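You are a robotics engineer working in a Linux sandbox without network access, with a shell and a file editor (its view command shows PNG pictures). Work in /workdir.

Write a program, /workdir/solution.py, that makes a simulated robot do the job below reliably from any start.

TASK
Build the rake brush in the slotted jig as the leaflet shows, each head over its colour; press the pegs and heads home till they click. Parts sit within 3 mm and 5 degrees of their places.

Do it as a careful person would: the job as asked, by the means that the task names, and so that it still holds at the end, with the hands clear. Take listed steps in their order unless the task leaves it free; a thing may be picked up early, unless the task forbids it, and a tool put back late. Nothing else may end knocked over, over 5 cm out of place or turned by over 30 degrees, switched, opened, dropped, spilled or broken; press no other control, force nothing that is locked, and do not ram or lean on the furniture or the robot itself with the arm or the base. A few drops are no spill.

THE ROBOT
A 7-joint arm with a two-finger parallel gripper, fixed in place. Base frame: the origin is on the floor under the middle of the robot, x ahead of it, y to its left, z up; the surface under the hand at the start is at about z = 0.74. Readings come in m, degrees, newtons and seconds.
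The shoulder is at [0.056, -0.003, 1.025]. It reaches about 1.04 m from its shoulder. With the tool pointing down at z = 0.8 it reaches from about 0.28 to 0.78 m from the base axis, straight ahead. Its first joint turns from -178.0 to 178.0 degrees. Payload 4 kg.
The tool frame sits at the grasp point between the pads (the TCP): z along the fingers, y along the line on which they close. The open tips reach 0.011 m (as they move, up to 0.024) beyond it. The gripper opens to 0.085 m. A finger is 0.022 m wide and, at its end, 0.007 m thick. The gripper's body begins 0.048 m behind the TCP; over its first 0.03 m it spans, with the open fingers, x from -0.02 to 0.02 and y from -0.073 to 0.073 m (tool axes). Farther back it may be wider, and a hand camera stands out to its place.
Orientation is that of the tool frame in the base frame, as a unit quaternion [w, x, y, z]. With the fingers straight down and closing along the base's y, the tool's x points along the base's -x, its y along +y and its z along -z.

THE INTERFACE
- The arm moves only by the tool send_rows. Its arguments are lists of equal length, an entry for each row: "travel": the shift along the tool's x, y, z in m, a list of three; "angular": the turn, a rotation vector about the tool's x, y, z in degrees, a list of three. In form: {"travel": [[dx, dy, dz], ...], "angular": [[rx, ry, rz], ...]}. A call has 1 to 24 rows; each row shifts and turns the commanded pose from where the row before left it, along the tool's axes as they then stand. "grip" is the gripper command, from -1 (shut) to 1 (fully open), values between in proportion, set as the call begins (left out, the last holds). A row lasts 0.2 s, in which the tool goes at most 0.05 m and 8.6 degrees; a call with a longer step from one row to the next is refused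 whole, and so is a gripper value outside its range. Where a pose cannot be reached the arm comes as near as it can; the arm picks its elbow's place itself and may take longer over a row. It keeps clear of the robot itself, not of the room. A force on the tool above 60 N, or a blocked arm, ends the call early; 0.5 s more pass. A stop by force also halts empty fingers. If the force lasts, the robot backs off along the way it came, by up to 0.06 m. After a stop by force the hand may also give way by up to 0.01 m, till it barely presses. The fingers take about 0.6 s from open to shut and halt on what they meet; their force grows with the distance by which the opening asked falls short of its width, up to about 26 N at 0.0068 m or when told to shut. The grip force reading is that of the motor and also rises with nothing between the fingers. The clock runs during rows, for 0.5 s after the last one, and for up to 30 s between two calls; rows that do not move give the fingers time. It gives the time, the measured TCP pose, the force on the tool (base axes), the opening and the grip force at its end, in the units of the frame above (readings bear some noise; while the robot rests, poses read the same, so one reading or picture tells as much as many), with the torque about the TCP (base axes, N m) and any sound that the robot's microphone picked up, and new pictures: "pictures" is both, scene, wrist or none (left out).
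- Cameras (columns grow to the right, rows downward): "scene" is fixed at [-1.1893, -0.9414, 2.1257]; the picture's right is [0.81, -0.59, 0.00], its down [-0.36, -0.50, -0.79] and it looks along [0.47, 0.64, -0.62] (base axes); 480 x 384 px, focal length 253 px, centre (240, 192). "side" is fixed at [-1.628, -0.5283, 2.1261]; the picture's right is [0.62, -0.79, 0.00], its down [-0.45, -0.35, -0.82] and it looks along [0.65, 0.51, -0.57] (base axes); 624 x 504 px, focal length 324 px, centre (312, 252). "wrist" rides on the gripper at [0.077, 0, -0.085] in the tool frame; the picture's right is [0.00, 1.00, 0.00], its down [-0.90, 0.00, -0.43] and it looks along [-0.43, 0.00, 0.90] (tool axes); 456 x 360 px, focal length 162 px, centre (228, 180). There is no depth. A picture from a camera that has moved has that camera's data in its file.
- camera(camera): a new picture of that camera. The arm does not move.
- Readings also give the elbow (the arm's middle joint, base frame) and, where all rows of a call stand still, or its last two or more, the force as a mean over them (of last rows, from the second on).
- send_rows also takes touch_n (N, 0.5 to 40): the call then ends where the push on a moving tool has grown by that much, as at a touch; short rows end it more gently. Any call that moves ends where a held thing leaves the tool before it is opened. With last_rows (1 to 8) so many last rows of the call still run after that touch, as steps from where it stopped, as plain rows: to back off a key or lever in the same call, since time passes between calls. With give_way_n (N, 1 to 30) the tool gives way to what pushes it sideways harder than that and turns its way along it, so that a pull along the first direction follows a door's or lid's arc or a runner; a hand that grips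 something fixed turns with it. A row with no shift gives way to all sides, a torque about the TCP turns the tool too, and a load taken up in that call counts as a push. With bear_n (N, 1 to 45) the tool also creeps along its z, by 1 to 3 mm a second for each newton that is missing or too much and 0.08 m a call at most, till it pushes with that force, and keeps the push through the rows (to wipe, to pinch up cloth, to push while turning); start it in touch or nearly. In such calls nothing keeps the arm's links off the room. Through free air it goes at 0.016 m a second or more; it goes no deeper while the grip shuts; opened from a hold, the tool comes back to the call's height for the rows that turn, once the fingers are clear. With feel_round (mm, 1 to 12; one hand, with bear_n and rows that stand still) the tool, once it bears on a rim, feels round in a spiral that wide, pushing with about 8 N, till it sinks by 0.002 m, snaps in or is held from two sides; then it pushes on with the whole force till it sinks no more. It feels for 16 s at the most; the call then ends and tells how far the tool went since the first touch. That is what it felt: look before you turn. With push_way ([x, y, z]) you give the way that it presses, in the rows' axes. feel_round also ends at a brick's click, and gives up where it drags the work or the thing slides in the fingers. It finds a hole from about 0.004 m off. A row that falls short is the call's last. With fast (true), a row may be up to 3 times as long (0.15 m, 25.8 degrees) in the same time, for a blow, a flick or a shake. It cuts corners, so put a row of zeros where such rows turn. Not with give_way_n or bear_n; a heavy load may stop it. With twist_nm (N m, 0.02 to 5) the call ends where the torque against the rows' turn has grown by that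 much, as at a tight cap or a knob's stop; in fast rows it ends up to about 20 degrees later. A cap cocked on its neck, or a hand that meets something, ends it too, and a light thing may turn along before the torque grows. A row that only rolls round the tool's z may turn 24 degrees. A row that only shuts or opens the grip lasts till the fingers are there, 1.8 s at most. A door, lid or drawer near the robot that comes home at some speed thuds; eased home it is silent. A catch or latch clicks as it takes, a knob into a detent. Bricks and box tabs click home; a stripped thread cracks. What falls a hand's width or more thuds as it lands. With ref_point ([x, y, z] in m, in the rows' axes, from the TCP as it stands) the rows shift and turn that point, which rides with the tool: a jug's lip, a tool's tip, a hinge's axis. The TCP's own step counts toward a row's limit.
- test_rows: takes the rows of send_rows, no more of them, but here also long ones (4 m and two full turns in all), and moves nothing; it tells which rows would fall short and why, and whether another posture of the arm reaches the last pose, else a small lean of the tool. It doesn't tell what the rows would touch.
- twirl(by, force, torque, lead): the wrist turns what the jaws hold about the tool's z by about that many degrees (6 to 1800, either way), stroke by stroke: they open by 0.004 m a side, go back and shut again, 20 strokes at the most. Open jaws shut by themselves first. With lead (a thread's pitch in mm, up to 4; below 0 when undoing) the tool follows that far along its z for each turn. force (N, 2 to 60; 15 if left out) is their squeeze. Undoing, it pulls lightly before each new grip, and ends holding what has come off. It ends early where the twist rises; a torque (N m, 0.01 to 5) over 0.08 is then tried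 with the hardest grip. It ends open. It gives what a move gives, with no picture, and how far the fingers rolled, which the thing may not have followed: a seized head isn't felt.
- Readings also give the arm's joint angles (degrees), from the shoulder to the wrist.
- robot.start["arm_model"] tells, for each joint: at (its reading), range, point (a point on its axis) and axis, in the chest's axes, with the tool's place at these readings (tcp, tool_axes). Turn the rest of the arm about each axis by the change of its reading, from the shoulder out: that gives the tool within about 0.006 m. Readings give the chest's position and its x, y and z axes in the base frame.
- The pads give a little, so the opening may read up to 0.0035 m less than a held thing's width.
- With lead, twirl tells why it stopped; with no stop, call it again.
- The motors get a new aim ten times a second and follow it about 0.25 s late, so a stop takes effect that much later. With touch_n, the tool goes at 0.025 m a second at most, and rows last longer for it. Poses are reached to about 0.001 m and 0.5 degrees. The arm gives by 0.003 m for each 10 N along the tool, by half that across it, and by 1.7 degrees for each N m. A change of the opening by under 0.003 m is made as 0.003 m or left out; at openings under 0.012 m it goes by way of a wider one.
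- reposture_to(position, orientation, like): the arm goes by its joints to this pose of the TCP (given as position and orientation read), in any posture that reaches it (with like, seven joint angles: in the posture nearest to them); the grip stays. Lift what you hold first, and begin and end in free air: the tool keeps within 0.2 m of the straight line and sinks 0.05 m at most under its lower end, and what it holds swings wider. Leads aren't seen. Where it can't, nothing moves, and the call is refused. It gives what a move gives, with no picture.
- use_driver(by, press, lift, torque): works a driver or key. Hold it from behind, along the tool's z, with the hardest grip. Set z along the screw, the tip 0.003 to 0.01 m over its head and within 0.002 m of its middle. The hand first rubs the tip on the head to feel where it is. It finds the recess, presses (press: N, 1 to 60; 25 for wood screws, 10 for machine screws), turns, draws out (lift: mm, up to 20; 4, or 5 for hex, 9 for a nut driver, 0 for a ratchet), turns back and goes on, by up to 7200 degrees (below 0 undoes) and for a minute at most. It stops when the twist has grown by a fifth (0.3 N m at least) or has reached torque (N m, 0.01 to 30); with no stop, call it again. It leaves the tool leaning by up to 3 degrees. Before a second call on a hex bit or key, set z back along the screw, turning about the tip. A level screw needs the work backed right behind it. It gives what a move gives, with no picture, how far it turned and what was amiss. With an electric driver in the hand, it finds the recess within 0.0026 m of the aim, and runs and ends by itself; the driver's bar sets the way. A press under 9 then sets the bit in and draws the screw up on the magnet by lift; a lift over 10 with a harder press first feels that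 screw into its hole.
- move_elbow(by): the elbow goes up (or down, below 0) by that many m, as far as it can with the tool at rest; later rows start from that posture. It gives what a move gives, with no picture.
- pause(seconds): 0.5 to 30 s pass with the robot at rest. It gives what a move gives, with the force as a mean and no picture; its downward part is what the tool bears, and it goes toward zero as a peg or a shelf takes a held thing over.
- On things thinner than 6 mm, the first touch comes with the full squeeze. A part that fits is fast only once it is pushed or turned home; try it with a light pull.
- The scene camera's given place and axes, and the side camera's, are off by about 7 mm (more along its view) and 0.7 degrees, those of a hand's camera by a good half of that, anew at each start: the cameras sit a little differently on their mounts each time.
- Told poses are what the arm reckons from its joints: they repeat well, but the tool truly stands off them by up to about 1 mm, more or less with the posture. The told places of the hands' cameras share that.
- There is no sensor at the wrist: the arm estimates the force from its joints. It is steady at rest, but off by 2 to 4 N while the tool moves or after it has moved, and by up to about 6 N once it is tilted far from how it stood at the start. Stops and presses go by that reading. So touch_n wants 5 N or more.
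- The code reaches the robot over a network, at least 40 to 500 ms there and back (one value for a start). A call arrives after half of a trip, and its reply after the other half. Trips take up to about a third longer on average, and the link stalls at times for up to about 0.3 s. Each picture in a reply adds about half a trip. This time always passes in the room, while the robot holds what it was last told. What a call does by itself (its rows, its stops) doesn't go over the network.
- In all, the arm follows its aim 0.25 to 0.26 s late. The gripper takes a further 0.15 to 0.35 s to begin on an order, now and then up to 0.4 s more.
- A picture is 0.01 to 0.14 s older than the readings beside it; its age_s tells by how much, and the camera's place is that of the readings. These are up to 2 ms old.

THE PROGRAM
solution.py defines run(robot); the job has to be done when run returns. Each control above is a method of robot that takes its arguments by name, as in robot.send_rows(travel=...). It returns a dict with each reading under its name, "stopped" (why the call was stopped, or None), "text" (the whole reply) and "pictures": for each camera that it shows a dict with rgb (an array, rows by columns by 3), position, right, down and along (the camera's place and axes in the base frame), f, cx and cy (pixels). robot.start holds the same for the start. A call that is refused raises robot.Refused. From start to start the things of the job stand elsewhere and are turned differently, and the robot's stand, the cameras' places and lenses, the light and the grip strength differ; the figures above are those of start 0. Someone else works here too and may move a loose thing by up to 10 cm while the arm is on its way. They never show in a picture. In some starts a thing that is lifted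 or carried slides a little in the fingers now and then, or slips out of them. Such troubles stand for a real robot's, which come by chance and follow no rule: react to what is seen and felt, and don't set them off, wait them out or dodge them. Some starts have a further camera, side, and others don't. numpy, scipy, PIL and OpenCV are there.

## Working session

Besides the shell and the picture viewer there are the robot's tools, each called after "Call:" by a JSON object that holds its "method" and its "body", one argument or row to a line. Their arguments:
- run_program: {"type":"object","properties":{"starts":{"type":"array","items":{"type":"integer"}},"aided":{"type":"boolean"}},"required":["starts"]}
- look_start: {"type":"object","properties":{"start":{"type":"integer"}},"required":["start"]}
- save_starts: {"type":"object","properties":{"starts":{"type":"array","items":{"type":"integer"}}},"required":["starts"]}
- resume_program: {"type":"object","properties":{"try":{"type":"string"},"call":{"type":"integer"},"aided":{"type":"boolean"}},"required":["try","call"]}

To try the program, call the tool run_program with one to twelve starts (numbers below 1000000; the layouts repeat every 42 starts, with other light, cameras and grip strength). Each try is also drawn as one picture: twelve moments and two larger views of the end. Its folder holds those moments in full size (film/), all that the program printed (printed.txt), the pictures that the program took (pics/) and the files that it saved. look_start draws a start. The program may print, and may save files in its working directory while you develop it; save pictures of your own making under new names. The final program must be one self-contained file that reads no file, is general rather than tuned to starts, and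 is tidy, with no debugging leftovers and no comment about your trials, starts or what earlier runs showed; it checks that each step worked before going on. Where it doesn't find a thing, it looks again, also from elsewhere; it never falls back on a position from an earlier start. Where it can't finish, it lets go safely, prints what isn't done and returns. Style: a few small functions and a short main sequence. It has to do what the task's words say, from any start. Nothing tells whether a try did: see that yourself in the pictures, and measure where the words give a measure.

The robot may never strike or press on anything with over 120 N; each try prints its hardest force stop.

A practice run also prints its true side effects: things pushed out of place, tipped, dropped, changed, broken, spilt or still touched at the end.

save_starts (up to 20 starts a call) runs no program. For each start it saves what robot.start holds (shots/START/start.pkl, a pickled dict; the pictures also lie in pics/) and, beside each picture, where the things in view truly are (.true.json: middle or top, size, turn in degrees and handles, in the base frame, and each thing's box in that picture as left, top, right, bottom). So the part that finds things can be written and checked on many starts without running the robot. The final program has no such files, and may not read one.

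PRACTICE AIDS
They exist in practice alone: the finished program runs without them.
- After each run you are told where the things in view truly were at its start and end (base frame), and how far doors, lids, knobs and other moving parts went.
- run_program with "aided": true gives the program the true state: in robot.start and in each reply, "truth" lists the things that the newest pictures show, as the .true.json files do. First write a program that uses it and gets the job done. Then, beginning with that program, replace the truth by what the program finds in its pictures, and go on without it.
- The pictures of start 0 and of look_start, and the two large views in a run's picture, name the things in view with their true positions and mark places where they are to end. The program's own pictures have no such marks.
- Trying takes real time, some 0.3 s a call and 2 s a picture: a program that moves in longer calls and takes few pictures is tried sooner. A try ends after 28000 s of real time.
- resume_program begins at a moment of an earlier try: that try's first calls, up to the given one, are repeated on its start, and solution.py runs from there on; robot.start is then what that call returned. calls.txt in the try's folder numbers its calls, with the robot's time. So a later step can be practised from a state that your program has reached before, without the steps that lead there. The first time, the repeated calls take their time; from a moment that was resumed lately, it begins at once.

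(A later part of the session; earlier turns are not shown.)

Call:
{"method": "run_program", "body": {
  "starts": [29,30,31,32,33,34,35,36]
}}

```text
start 29: the program ran to its end; ended at 1064 s after 600 calls; force stops 0; side effects: none; picture: runs/049_start29/film.png
truly, at the start (base frame, m): brush stock middle [0.585, 0.172, 0.751], turned -92.0 degrees; brush yoke middle [0.526, -0.248, 0.745], turned -179.0 degrees; short cane middle [0.737, 0.14, 0.778], turned -90.0 degrees; short cane middle [0.737, 0.099, 0.778], turned -90.0 degrees; short cane middle [0.737, 0.058, 0.778], turned -90.0 degrees; flax brush head middle [0.482, -0.207, 0.749], turned -92.0 degrees; pine brush head middle [0.588, -0.32, 0.749], turned 33.0 degrees; rush brush head middle [0.566, -0.063, 0.749], turned 102.0 degrees; heather brush head middle [0.598, -0.084, 0.749], turned -139.0 degrees; hemp brush head middle [0.756, -0.293, 0.755], turned 74.0 degrees; locking peg middle [0.523, -0.14, 0.747], turned 92.0 degrees; locking peg middle [0.649, 0.03, 0.746], turned 57.0 degrees
truly, at the end (base frame, m): brush stock middle [0.67, -0.05, 0.802], turned -90.0 degrees; brush yoke middle [0.67, -0.05, 0.868], turned -90.0 degrees; short cane middle [0.67, -0.006, 0.875], turned 179.0 degrees; short cane middle [0.67, -0.028, 0.875], turned -179.0 degrees; short cane middle [0.67, -0.05, 0.875], turned -179.0 degrees; short cane middle [0.67, -0.072, 0.875], turned -90.0 degrees; short cane middle [0.67, -0.094, 0.875], turned -91.0 degrees; flax brush head middle [0.67, -0.005, 0.928], turned 11.0 degrees; pine brush head middle [0.67, -0.028, 0.928], turned 89.0 degrees; rush brush head middle [0.67, -0.05, 0.928], turned 93.0 degrees; heather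 brush head middle [0.67, -0.072, 0.928], turned 77.0 degrees; hemp brush head middle [0.67, -0.094, 0.928], turned 150.0 degrees; locking peg middle [0.67, -0.116, 0.866], turned -132.0 degrees; locking peg middle [0.67, 0.016, 0.866], turned 84.0 degrees; rake brush leaflet middle [0.866, -0.01, 0.873], turned -88.0 degrees
Trying again: the fingers missed the flax head.
The brush is built.
calls 600 t 1064 mounted 14 clicks 7 parked peg heat hemp [hemp 11 [1.0, -3.0]] cpu 130

start 30: the program ran to its end; ended at 1169 s after 574 calls; force stops 0; side effects: none; picture: runs/049_start30/film.png
truly, at the start (base frame, m): brush stock middle [0.401, 0.059, 0.751], turned -90.0 degrees; brush yoke middle [0.595, -0.403, 0.745], turned 43.0 degrees; short cane middle [0.587, 0.172, 0.778], turned -90.0 degrees; short cane middle [0.587, 0.131, 0.778], turned -90.0 degrees; short cane middle [0.587, 0.09, 0.778], turned -90.0 degrees; short cane middle [0.587, 0.049, 0.778], turned -90.0 degrees; short cane middle [0.587, 0.008, 0.778], turned -90.0 degrees; flax brush head middle [0.602, -0.229, 0.749], turned 146.0 degrees; pine brush head middle [0.613, -0.04, 0.749], turned 36.0 degrees; rush brush head middle [0.404, -0.074, 0.749], turned 146.0 degrees; heather brush head middle [0.615, -0.377, 0.759], turned -155.0 degrees; hemp brush head middle [0.345, -0.216, 0.749], turned 19.0 degrees; locking peg middle [0.572, -0.167, 0.746], turned 27.0 degrees; locking peg middle [0.487, 0.137, 0.746], turned 76.0 degrees; rake brush leaflet middle [0.744, -0.1, 0.873], turned -90.0 degrees
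truly, at the end (base frame, m): brush stock middle [0.52, -0.1, 0.802], turned 90.0 degrees; brush yoke middle [0.52, -0.1, 0.868], turned 90.0 degrees; short cane middle [0.52, -0.056, 0.875], turned -90.0 degrees; short cane middle [0.52, -0.078, 0.875], turned -89.0 degrees; short cane middle [0.52, -0.144, 0.875], turned 1.0 degrees; flax brush head middle [0.52, -0.055, 0.928], turned -45.0 degrees; pine brush head middle [0.52, -0.077, 0.928], turned 77.0 degrees; rush brush head middle [0.52, -0.1, 0.928], turned 90.0 degrees; heather brush head middle [0.52, -0.122, 0.928], turned 14.0 degrees; hemp brush head middle [0.52, -0.145, 0.928], turned -91.0 degrees; locking peg middle [0.52, -0.034, 0.866], turned 98.0 degrees; locking peg middle [0.52, -0.166, 0.866], turned -125.0 degrees; rake brush leaflet middle [0.744, -0.1, 0.873], turned -90.0 degrees
The brush is built.
calls 574 t 1169 mounted 14 clicks 7 parked peg pine heat cpu 109

start 31: the program ran to its end; ended at 925 s after 554 calls; force stops 0; side effects: none; picture: runs/049_start31/film.png
truly, at the start (base frame, m): brush stock middle [0.549, 0.053, 0.751], turned -95.0 degrees; brush yoke middle [0.857, -0.446, 0.745], turned -2.0 degrees; short cane middle [0.737, 0.122, 0.778], turned -90.0 degrees; short cane middle [0.737, -0.042, 0.778], turned -90.0 degrees; flax brush head middle [0.639, -0.479, 0.749], turned -54.0 degrees; pine brush head middle [0.494, -0.375, 0.749], turned 153.0 degrees; rush brush head middle [0.575, -0.357, 0.749], turned -160.0 degrees; heather brush head middle [0.59, -0.424, 0.749], turned -17.0 degrees; hemp brush head middle [0.664, -0.261, 0.757], turned -116.0 degrees; locking peg middle [0.551, -0.149, 0.746], turned 67.0 degrees
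truly, at the end (base frame, m): brush stock middle [0.67, -0.15, 0.802], turned -90.0 degrees; brush yoke middle [0.67, -0.15, 0.868], turned -90.0 degrees; short cane middle [0.67, -0.106, 0.875], turned -180.0 degrees; short cane middle [0.67, -0.128, 0.875], turned 179.0 degrees; short cane middle [0.67, -0.15, 0.875], turned 179.0 degrees; short cane middle [0.671, -0.172, 0.875], turned -91.0 degrees; short cane middle [0.671, -0.194, 0.875], turned -90.0 degrees; flax brush head middle [0.67, -0.106, 0.928], turned 91.0 degrees; pine brush head middle [0.67, -0.128, 0.928], turned 89.0 degrees; rush brush head middle [0.67, -0.15, 0.928], turned 90.0 degrees; heather brush head middle [0.67, -0.172, 0.928], turned 89.0 degrees; hemp brush head middle [0.67, -0.194, 0.928], turned 75.0 degrees; locking peg middle [0.67, -0.084, 0.866], turned 100.0 degrees; locking peg middle [0.67, -0.216, 0.867], turned -119.0 degrees; rake brush leaflet middle [0.874, -0.159, 0.873], turned -88.0 degrees
The brush is built.
calls 553 t 925 mounted 14 clicks 7 parked peg hemp cpu 92

start 32: the program ran to its end; ended at 1009 s after 520 calls; force stops 0; side effects: none; picture: runs/049_start32/film.png
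truly, at the start (base frame, m): brush stock middle [0.456, 0.074, 0.751], turned -106.0 degrees; brush yoke middle [0.416, -0.412, 0.745], turned -89.0 degrees; short cane middle [0.637, 0.122, 0.778], turned -90.0 degrees; short cane middle [0.637, 0.081, 0.778], turned -90.0 degrees; short cane middle [0.637, 0.04, 0.778], turned -90.0 degrees; short cane middle [0.637, -0.042, 0.778], turned -90.0 degrees; flax brush head middle [0.482, -0.381, 0.749], turned -171.0 degrees; pine brush head middle [0.387, -0.242, 0.749], turned -46.0 degrees; rush brush head middle [0.478, -0.297, 0.749], turned -58.0 degrees; heather brush head middle [0.5, -0.472, 0.749], turned 80.0 degrees; hemp brush head middle [0.43, -0.205, 0.749], turned -41.0 degrees; locking peg middle [0.496, -0.213, 0.746], turned 44.0 degrees; locking peg middle [0.506, -0.281, 0.746], turned -88.0 degrees; rake brush leaflet middle [0.764, -0.086, 0.873], turned -88.0 degrees
truly, at the end (base frame, m): brush stock middle [0.57, -0.15, 0.802], turned -90.0 degrees; brush yoke middle [0.57, -0.15, 0.868], turned -90.0 degrees; short cane middle [0.571, -0.106, 0.875], turned -89.0 degrees; short cane middle [0.571, -0.128, 0.875], turned -90.0 degrees; short cane middle [0.571, -0.15, 0.875], turned -90.0 degrees; short cane middle [0.571, -0.172, 0.875], turned -91.0 degrees; short cane middle [0.571, -0.194, 0.875], turned -90.0 degrees; pine brush head middle [0.571, -0.128, 0.928], turned 92.0 degrees; rush brush head middle [0.571, -0.15, 0.928], turned 92.0 degrees; heather brush head middle [0.571, -0.172, 0.928], turned 88.0 degrees; hemp brush head middle [0.57, -0.194, 0.928], turned 91.0 degrees; locking peg middle [0.57, -0.084, 0.866], turned 88.0 degrees; locking peg middle [0.57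, -0.216, 0.866], turned -100.0 degrees; rake brush leaflet middle [0.764, -0.086, 0.873], turned -88.0 degrees
The brush is built.
calls 520 t 1009 mounted 14 clicks 7 parked peg cpu 100

start 33: the program ran to its end; ended at 1089 s after 644 calls; force stops 0; side effects: none; picture: runs/049_start33/film.png
truly, at the start (base frame, m): brush stock middle [0.447, 0.09, 0.751], turned -101.0 degrees; brush yoke middle [0.354, -0.265, 0.745], turned 107.0 degrees; short cane middle [0.587, 0.172, 0.778], turned -90.0 degrees; short cane middle [0.587, 0.131, 0.778], turned -90.0 degrees; short cane middle [0.587, 0.09, 0.778], turned -90.0 degrees; short cane middle [0.587, 0.049, 0.778], turned -90.0 degrees; short cane middle [0.587, 0.008, 0.778], turned -90.0 degrees; flax brush head middle [0.506, -0.244, 0.756], turned 154.0 degrees; pine brush head middle [0.637, -0.302, 0.749], turned 176.0 degrees; rush brush head middle [0.446, -0.133, 0.749], turned 1.0 degrees; heather brush head middle [0.558, -0.408, 0.757], turned -147.0 degrees; hemp brush head middle [0.56, -0.452, 0.749], turned 176.0 degrees; locking peg middle [0.666, 0.156, 0.746], turned -117.0 degrees; locking peg middle [0.344, -0.017, 0.746], turned 59.0 degrees; twine bridle middle [0.41, 0.285, 0.749], turned -90.0 degrees; new tuft middle [0.51, 0.33, 0.777], turned -90.0 degrees
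truly, at the end (base frame, m): brush stock middle [0.52, -0.1, 0.802], turned -90.0 degrees; brush yoke middle [0.52, -0.1, 0.868], turned 90.0 degrees; short cane middle [0.521, -0.056, 0.875], turned -90.0 degrees; short cane middle [0.52, -0.078, 0.875], turned -91.0 degrees; short cane middle [0.52, -0.1, 0.875], turned -91.0 degrees; short cane middle [0.52, -0.122, 0.875], turned 177.0 degrees; short cane middle [0.521, -0.144, 0.875], turned -3.0 degrees; flax brush head middle [0.521, -0.056, 0.928], turned 76.0 degrees; pine brush head middle [0.52, -0.078, 0.928], turned -9.0 degrees; rush brush head middle [0.52, -0.1, 0.928], turned 91.0 degrees; heather brush head middle [0.52, -0.123, 0.928], turned 45.0 degrees; hemp brush head middle [0.521, -0.144, 0.928], turned 104.0 degrees; locking peg middle [0.52, -0.034, 0.866], turned 12.0 degrees; locking peg middle [0.52, -0.166, 0.866], turned -122.0 degrees; rake brush leaflet middle [0.744, -0.1, 0.873], turned -90.0 degrees
The brush is built.
calls 643 t 1089 mounted 14 clicks 7 parked stoc peg hemp heat pine flax cpu 120

start 34: the program ran to its end; ended at 1160 s after 630 calls; force stops 0; side effects: none; picture: runs/049_start34/film.png
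truly, at the start (base frame, m): brush stock middle [0.455, -0.054, 0.751], turned -98.0 degrees; brush yoke middle [0.469, -0.302, 0.745], turned -118.0 degrees; short cane middle [0.637, 0.072, 0.778], turned -90.0 degrees; short cane middle [0.637, 0.031, 0.778], turned -90.0 degrees; short cane middle [0.637, -0.01, 0.778], turned -90.0 degrees; short cane middle [0.637, -0.051, 0.778], turned -90.0 degrees; short cane middle [0.637, -0.092, 0.778], turned -90.0 degrees; flax brush head middle [0.571, -0.533, 0.749], turned 110.0 degrees; pine brush head middle [0.657, -0.391, 0.749], turned 66.0 degrees; rush brush head middle [0.387, -0.32, 0.749], turned 58.0 degrees; heather brush head middle [0.647, -0.345, 0.756], turned 52.0 degrees; hemp brush head middle [0.531, -0.514, 0.749], turned -46.0 degrees; locking peg middle [0.448, 0.082, 0.746], turned -176.0 degrees; locking peg middle [0.658, -0.143, 0.746], turned -3.0 degrees; rake brush leaflet middle [0.794, -0.2, 0.873], turned -90.0 degrees; twine bridle middle [0.46, 0.185, 0.749], turned -90.0 degrees
truly, at the end (base frame, m): brush stock middle [0.57, -0.2, 0.802], turned -90.0 degrees; brush yoke middle [0.57, -0.2, 0.868], turned -90.0 degrees; short cane middle [0.571, -0.156, 0.875], turned -90.0 degrees; short cane middle [0.571, -0.178, 0.875], turned -91.0 degrees; short cane middle [0.571, -0.2, 0.875], turned -91.0 degrees; short cane middle [0.57, -0.222, 0.875], turned -91.0 degrees; short cane middle [0.571, -0.244, 0.875], turned 0.0 degrees; flax brush head middle [0.57, -0.156, 0.928], turned 84.0 degrees; pine brush head middle [0.57, -0.178, 0.928], turned 61.0 degrees; rush brush head middle [0.57, -0.2, 0.928], turned 90.0 degrees; heather brush head middle [0.571, -0.222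, 0.928], turned 91.0 degrees; hemp brush head middle [0.57, -0.244, 0.928], turned 107.0 degrees; locking peg middle [0.57, -0.266, 0.866], turned -119.0 degrees; locking peg middle [0.57, -0.134, 0.866], turned 77.0 degrees; rake brush leaflet middle [0.794, -0.2, 0.873], turned -90.0 degrees
Trying again: the arm was stopped: the held thing left the tool; the commanded pose is now the measured one.
The brush is built.
calls 630 t 1160 mounted 14 clicks 7 parked peg heat pine flax cpu 129

start 35: the program ran to its end; ended at 1176 s after 629 calls; force stops 0; side effects: none; picture: runs/049_start35/film.png
truly, at the start (base frame, m): brush stock middle [0.389, 0.091, 0.751], turned -84.0 degrees; brush yoke middle [0.366, -0.182, 0.745], turned -82.0 degrees; short cane middle [0.587, 0.172, 0.778], turned -90.0 degrees; short cane middle [0.587, 0.131, 0.778], turned -90.0 degrees; short cane middle [0.587, 0.09, 0.778], turned -90.0 degrees; short cane middle [0.587, 0.049, 0.778], turned -90.0 degrees; short cane middle [0.587, 0.008, 0.778], turned -90.0 degrees; flax brush head middle [0.502, -0.384, 0.749], turned 98.0 degrees; pine brush head middle [0.374, -0.329, 0.749], turned 115.0 degrees; rush brush head middle [0.596, -0.079, 0.749], turned -81.0 degrees; heather brush head middle [0.615, -0.218, 0.749], turned -129.0 degrees; hemp brush head middle [0.626, -0.432, 0.749], turned 10.0 degrees; locking peg middle [0.456, -0.094, 0.746], turned 47.0 degrees; locking peg middle [0.628, -0.012, 0.746], turned 57.0 degrees; madder ink bottle middle [0.41, -0.49, 0.775], turned -95.0 degrees; walnut ink bottle middle [0.51, -0.505, 0.775], turned -86.0 degrees
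truly, at the end (base frame, m): brush stock middle [0.52, -0.1, 0.802], turned 90.0 degrees; brush yoke middle [0.521, -0.101, 0.868], turned -90.0 degrees; short cane middle [0.52, -0.056, 0.875], turned -86.0 degrees; short cane middle [0.521, -0.078, 0.875], turned -88.0 degrees; short cane middle [0.521, -0.122, 0.875], turned -89.0 degrees; short cane middle [0.521, -0.144, 0.875], turned -1.0 degrees; flax brush head middle [0.521, -0.057, 0.928], turned 90.0 degrees; pine brush head middle [0.52, -0.078, 0.928], turned 91.0 degrees; rush brush head middle [0.52, -0.1, 0.928], turned 78.0 degrees; heather brush head middle [0.52, -0.122, 0.928], turned -80.0 degrees; hemp brush head middle [0.52, -0.144, 0.928], turned 90.0 degrees; locking peg middle [0.52, -0.166, 0.865], turned -116.0 degrees; locking peg middle [0.52, -0.034, 0.867], turned 103.0 degrees; rake brush leaflet middle [0.744, -0.1, 0.873], turned -90.0 degrees
Trying again: something is in the way at the peg.
Trying again: something is in the way at the peg.
The brush is built.
calls 629 t 1176 mounted 14 clicks 7 parked heat rush peg cpu 156

start 36: the program ran to its end; ended at 2421 s after 986 calls; force stops 0; side effects: none; picture: runs/049_start36/film.png
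truly, at the start (base frame, m): brush stock middle [0.561, 0.075, 0.751], turned -77.0 degrees; brush yoke middle [0.551, -0.448, 0.745], turned -155.0 degrees; short cane middle [0.737, 0.122, 0.778], turned -90.0 degrees; short cane middle [0.737, -0.001, 0.778], turned -90.0 degrees; short cane middle [0.737, -0.042, 0.778], turned -90.0 degrees; flax brush head middle [0.59, -0.084, 0.749], turned -28.0 degrees; pine brush head middle [0.693, -0.495, 0.749], turned 39.0 degrees; rush brush head middle [0.559, -0.367, 0.749], turned 110.0 degrees; heather brush head middle [0.529, -0.225, 0.749], turned -145.0 degrees; hemp brush head middle [0.603, -0.355, 0.749], turned 13.0 degrees; locking peg middle [0.596, -0.256, 0.746], turned -106.0 degrees; brass collar middle [0.56, 0.31, 0.751], turned -90.0 degrees; twine bridle middle [0.56, 0.235, 0.749], turned -90.0 degrees; clamp ring middle [0.56, 0.39, 0.744], turned -90.0 degrees; new tuft middle [0.66, 0.28, 0.777], turned -90.0 degrees; paintbrush handle middle [0.65, 0.46, 0.799], turned -90.0 degrees
truly, at the end (base frame, m): brush stock middle [0.67, -0.149, 0.802], turned -90.0 degrees; brush yoke middle [0.67, -0.149, 0.868], turned -90.0 degrees; short cane middle [0.67, -0.105, 0.875], turned -180.0 degrees; short cane middle [0.67, -0.127, 0.875], turned -88.0 degrees; short cane middle [0.67, -0.149, 0.875], turned -90.0 degrees; short cane middle [0.67, -0.171, 0.875], turned -91.0 degrees; short cane middle [0.67, -0.193, 0.875], turned -87.0 degrees; flax brush head middle [0.554, -0.027, 0.749], turned 29.0 degrees; pine brush head middle [0.693, -0.495, 0.749], turned 39.0 degrees; rush brush head middle [0.559, -0.367, 0.749], turned 110.0 degrees; heather brush head middle [0.529, -0.225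, 0.749], turned -145.0 degrees; hemp brush head middle [0.603, -0.355, 0.749], turned 13.0 degrees; locking peg middle [0.67, -0.215, 0.866], turned -89.0 degrees; rake brush leaflet middle [0.888, -0.135, 0.873], turned -92.0 degrees
Trying again: something is in the way at the peg.
Trying again: the fingers missed the peg.
Trying again: the fingers missed the peg.
Trying again: the fingers missed the peg.
Trying again: the fingers missed the peg.
Trying again: the fingers missed the peg.
Trying again: the peg isn't in its place.
Trying again: the fingers missed the peg.
Trying again: the fingers missed the peg.
Not in place: peg, hemp head, heather head, rush head, pine head, flax head.
calls 986 t 2421 mounted 8 clicks 1 parked peg peg peg SHOVE SHOVE cpu 700
```

```bash
cd /workdir; cp -r dev/src src_049; grep -v "^   #" runs/049_start36/log.txt | cut -c1-150 | grep -v "^    fit" | head -150
```

```text
guess 0.92 [ 0.   -0.01  0.01 -0.01  0.05  0.01  0.01] [669.3, -150.9, 740.0] yaw -0.15 [-0.9, 1.3, -3.5] 0.1s
guess 0.25 [ 0.01  0.01 -0.01  0.01 -0.   -0.    0.01] [960.6, -161.4, 740.0] yaw -8.29 [-0.1, 0.9, -3.3] 0.1s
guess 0.23 [ 0.   -0.    0.   -0.    0.01 -0.    0.  ] [668.5, -26.8, 740.0] yaw -0.43 [-4.0, 2.7, 8.4] 0.1s
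guess 0.26 [-0.    0.01 -0.    0.   -0.02 -0.   -0.  ] [666.9, -257.0, 740.0] yaw -0.37 [3.1, -0.1, 8.4] 0.1s
calib 0.89 [-0.   -0.01 -0.04 -0.05 -0.01  0.04  0.04] [670.2, -149.6, 740.0] yaw 0.04 [-1.0, 1.2, -3.4] 0.3s
leaflet [120.0, 16.0, 0.0]
label ['hemp head', 'heather head', 'rush head', 'pine head', 'flax head']
  find hemp head 0.74 [-66.0, -205.0, 9.0] 2.8s
  find heather head 0.59 [-142.0, -75.0, 9.0] 2.0s
  find rush head 0.65 [-111.0, -217.0, 9.0] 2.1s
  find pine head 0.55 [23.0, -345.0, 9.0] 2.3s
  find flax head 0.67 [-79.0, 65.0, 9.0] 2.0s
  find stock 0.82 [-108.0, 226.0, 11.0] 1.6s
  find yoke 0.64 [-119.0, -299.0, 5.0] 1.4s
  find peg 0.77 [-74.0, -107.0, 7.0] 1.6s
  find peg 0.64 [105.0, 267.0, 7.0] 1.6s
  located peg [-74.0, -106.0, 6.0] no truth 3.4s
== make room for peg
  plan_parking True 1.0s
  pick cost 1.2 w13/30 [-71.0, -93.0, 26.0] z [-0. -0. -1.] goal [-170.0, 0.0, 7.0] put z [-0. -0. -1.]
== mount stock
  located stock [-108.0, 226.0, 11.0] no truth 3.4s
  pick cost 3.8 w26/52 [-107.0, 226.0, 28.0] z [-0.49 -0.12 -0.87] goal [0.0, 0.0, 26.0] put z [ 0.87 -0.   -0.5 ]
  enter True calls 6 off [0.4, 0.1, -0.3]
  press stock
== mount cane
  pick cost 0.5 w12/23 [66.0, 109.0, 74.0] z [ 0.09 -0.09 -0.99] goal [0.0, -44.0, 102.0] put z [ 0.09 -0.09 -0.99]
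  enter True calls 6 off [0.0, -0.2, 0.2]
== mount cane
  pick cost 0.7 w12/29 [67.0, 149.0, 74.0] z [ 0.  0. -1.] goal [0.0, -22.0, 102.0] put z [ 0.  0. -1.]
  enter True calls 6 off [0.1, -0.1, 0.0]
== mount cane
  pick cost 0.6 w12/29 [67.0, 190.0, 74.0] z [ 0.  0. -1.] goal [0.0, 0.0, 102.0] put z [ 0.  0. -1.]
  enter True calls 7 off [0.2, -0.1, -0.0]
== mount cane
  pick cost 0.6 w12/29 [67.0, 229.0, 74.0] z [ 0.    0.13 -0.99] goal [0.0, 22.0, 102.0] put z [ 0.    0.13 -0.99]
  enter True calls 6 off [0.3, -0.0, 0.2]
== mount cane
  pick cost 0.9 w12/29 [64.0, 273.0, 66.0] z [ 0.13 -0.03 -0.99] goal [0.0, 44.0, 102.0] put z [-0.03 -0.13 -0.99]
  enter True calls 6 off [0.4, -0.2, 0.2]
== mount yoke
  located yoke [-119.0, -299.0, 5.0] no truth 2.2s
  pick cost 0.5 w22/39 [-119.0, -299.0, 26.0] z [ 0.  0. -1.] goal [0.0, 0.0, 123.0] put z [ 0.  0. -1.]
  enter True calls 10 off [0.2, 0.5, 0.0]
== mount peg
  located peg [-150.0, -3.0, 7.0] no truth 4.0s
  pick cost 4.7 w13/30 [-128.0, -3.0, 29.0] z [-0.38  0.   -0.92] goal [0.0, -66.0, 113.0] put z [ 0.46  0.8  -0.38]
  enter True calls 8 off [0.4, -0.9, 3.3]
  press peg
== mount peg
  located peg [105.0, 267.0, 7.0] no truth 2.6s
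== make room for peg
  plan_parking True 2.1s
  pick cost 4.1 w6/16 [110.0, 272.0, 27.0] z [ 0.08  0.1  -0.99] goal [-140.0, 150.0, 7.0] put z [-0.13 -0.   -0.99]
== mount peg
  find peg 0.29 [-121.0, 158.0, 7.0] 0.7s
  located peg [-121.0, 158.0, 7.0] no truth 3.7s
  pick cost 4.0 w13/30 [-100.0, 150.0, 29.0] z [-0.35  0.15 -0.92] goal [0.0, 66.0, 113.0] put z [-0.   -0.92 -0.38]
!! pick something is in the way at the peg
leaflet [120.0, 16.2, 0.0]
  find hemp head 0.73 [-67.0, -205.0, 9.0] 2.6s
  find heather head 0.6 [-141.0, -75.0, 9.0] 1.7s
  find rush head 0.64 [-111.0, -217.0, 9.0] 1.7s
  find pine head 0.58 [23.0, -345.0, 9.0] 1.7s
  find flax head 0.54 [-120.0, 130.0, 9.0] 1.8s
  find peg 0.36 [36.0, -18.0, 52.0] 2.1s
== mount peg
  find peg 0.19 [22.0, -22.0, 53.0] 1.2s
  find peg 0.33 [-121.0, 159.0, 10.0] 2.1s
  find peg 0.29 [-121.0, 160.0, 10.0] 0.6s
  located peg [-121.0, 159.0, 10.0] no truth 24.2s
== make room for peg
  plan_parking True 1.8s
  pick cost 3.2 w41/58 [-119.0, 161.0, 27.0] z [-0.07  0.06 -1.  ] goal [-120.0, 50.0, 7.0] put z [-0. -0. -1.]
== mount peg
  find peg 0.22 [-45.0, -21.0, 7.0] 0.5s
  find peg 0.23 [-24.0, -9.0, 52.0] 2.1s
  find peg 0.43 [-23.0, -15.0, 53.0] 0.9s
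  located peg [-24.0, -15.0, 53.0] no truth 20.1s
== make room for peg
  plan_parking True 11.8s
  pick cost 4.7 w41/47 [-32.0, -14.0, 72.0] z [ 0.26 -0.03 -0.97] goal [-120.0, 9.0, 7.0] put z [ 0.  0. -1.]
!! pick the fingers missed the peg
leaflet [120.0, 16.5, 0.0]
  find hemp head 0.74 [-67.0, -205.0, 9.0] 1.8s
  find heather head 0.59 [-142.0, -76.0, 9.0] 1.5s
  find rush head 0.63 [-111.0, -217.0, 9.0] 1.5s
  find pine head 0.58 [22.0, -345.0, 9.0] 1.4s
  find flax head 0.59 [-115.0, 122.0, 9.0] 1.4s
  find peg 0.37 [35.0, -11.0, 52.0] 1.8s
== mount peg
  find peg 0.16 [34.0, -21.0, 52.0] 0.7s
  find peg 0.25 [-24.0, -8.0, 52.0] 1.9s
  find peg 0.43 [-23.0, -15.0, 53.0] 0.7s
  located peg [-23.0, -15.0, 53.0] no truth 19.2s
== make room for peg
  plan_parking True 4.7s
  pick cost 3.6 w41/67 [-32.0, -14.0, 72.0] z [ 0.26 -0.03 -0.97] goal [-120.0, 50.0, 7.0] put z [-0. -0. -1.]
!! pick the fingers missed the peg
leaflet [123.0, 16.6, 0.0]
  find hemp head 0.75 [-67.0, -205.0, 9.0] 1.8s
  find heather head 0.58 [-141.0, -76.0, 9.0] 1.5s
  find rush head 0.65 [-111.0, -218.0, 9.0] 1.6s
  find pine head 0.59 [23.0, -345.0, 9.0] 1.5s
  find flax head 0.59 [-115.0, 122.0, 9.0] 1.6s
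  find peg 0.37 [35.0, -11.0, 52.0] 1.8s
== mount peg
  find peg 0.15 [34.0, -20.0, 52.0] 0.9s
  find peg 0.22 [-23.0, -7.0, 52.0] 2.5s
  find peg 0.44 [-24.0, -15.0, 52.0] 0.8s
  located peg [-24.0, -15.0, 52.0] no truth 22.3s
== make room for peg
  plan_parking False 12.9s
leaflet [120.0, 16.9, 0.0]
  find hemp head 0.74 [-67.0, -205.0, 9.0] 2.1s
  find heather head 0.59 [-141.0, -76.0, 9.0] 1.9s
  find rush head 0.64 [-111.0, -218.0, 9.0] 1.4s
  find pine head 0.58 [23.0, -345.0, 9.0] 1.5s
  find flax head 0.59 [-115.0, 121.0, 9.0] 1.5s
  find peg 0.35 [36.0, -18.0, 52.0] 1.9s
== mount peg
  find peg 0.21 [23.0, -20.0, 52.0] 0.7s
  find peg 0.25 [-24.0, -8.0, 52.0] 3.6s
  find peg 0.43 [-24.0, -15.0, 53.0] 0.8s
  located peg [-24.0, -15.0, 53.0] no truth 25.6s
== make room for peg
  plan_parking True 5.2s
  pick cost 3.5 w41/58 [-32.0, -14.0, 72.0] z [ 0.26 -0.03 -0.97] goal [-120.0, 50.0, 7.0] put z [-0. -0. -1.]
!! pick the fingers missed the peg
leaflet [123.0, 17.1, 0.0]
  find hemp head 0.73 [-67.0, -205.0, 9.0] 3.5s
  find heather head 0.59 [-141.0, -76.0, 9.0] 2.4s
  find rush head 0.64 [-111.0, -217.0, 9.0] 1.6s
  find pine head 0.58 [22.0, -345.0, 9.0] 1.6s
  find flax head 0.59 [-115.0, 122.0, 9.0] 1.6s
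  find peg 0.36 [35.0, -14.0, 52.0] 2.1s
== mount peg
  find peg 0.35 [-53.0, -58.0, 7.0] 1.2s
  find peg 0.28 [-6.0, -32.0, 52.0] 0.8s
  find peg 0.38 [-23.0, -14.0, 53.0] 1.1s
  located peg [-23.0, -14.0, 53.0] no truth 14.2s
== make room for peg
  plan_parking True 17.7s
  pick cost 5.1 w41/58 [-31.0, -14.0, 72.0] z [ 0.26 -0.01 -0.97] goal [-120.0, 50.0, 7.0] put z [-0. -0. -1.]
!! pick the fingers missed the peg
leaflet [123.0, 17.3, 0.0]
  find hemp head 0.74 [-67.0, -205.0, 9.0] 1.9s
  find heather head 0.59 [-142.0, -76.0, 9.0] 1.5s
  find rush head 0.64 [-111.0, -217.0, 9.0] 1.4s
  find pine head 0.58 [23.0, -345.0, 9.0] 1.5s
```

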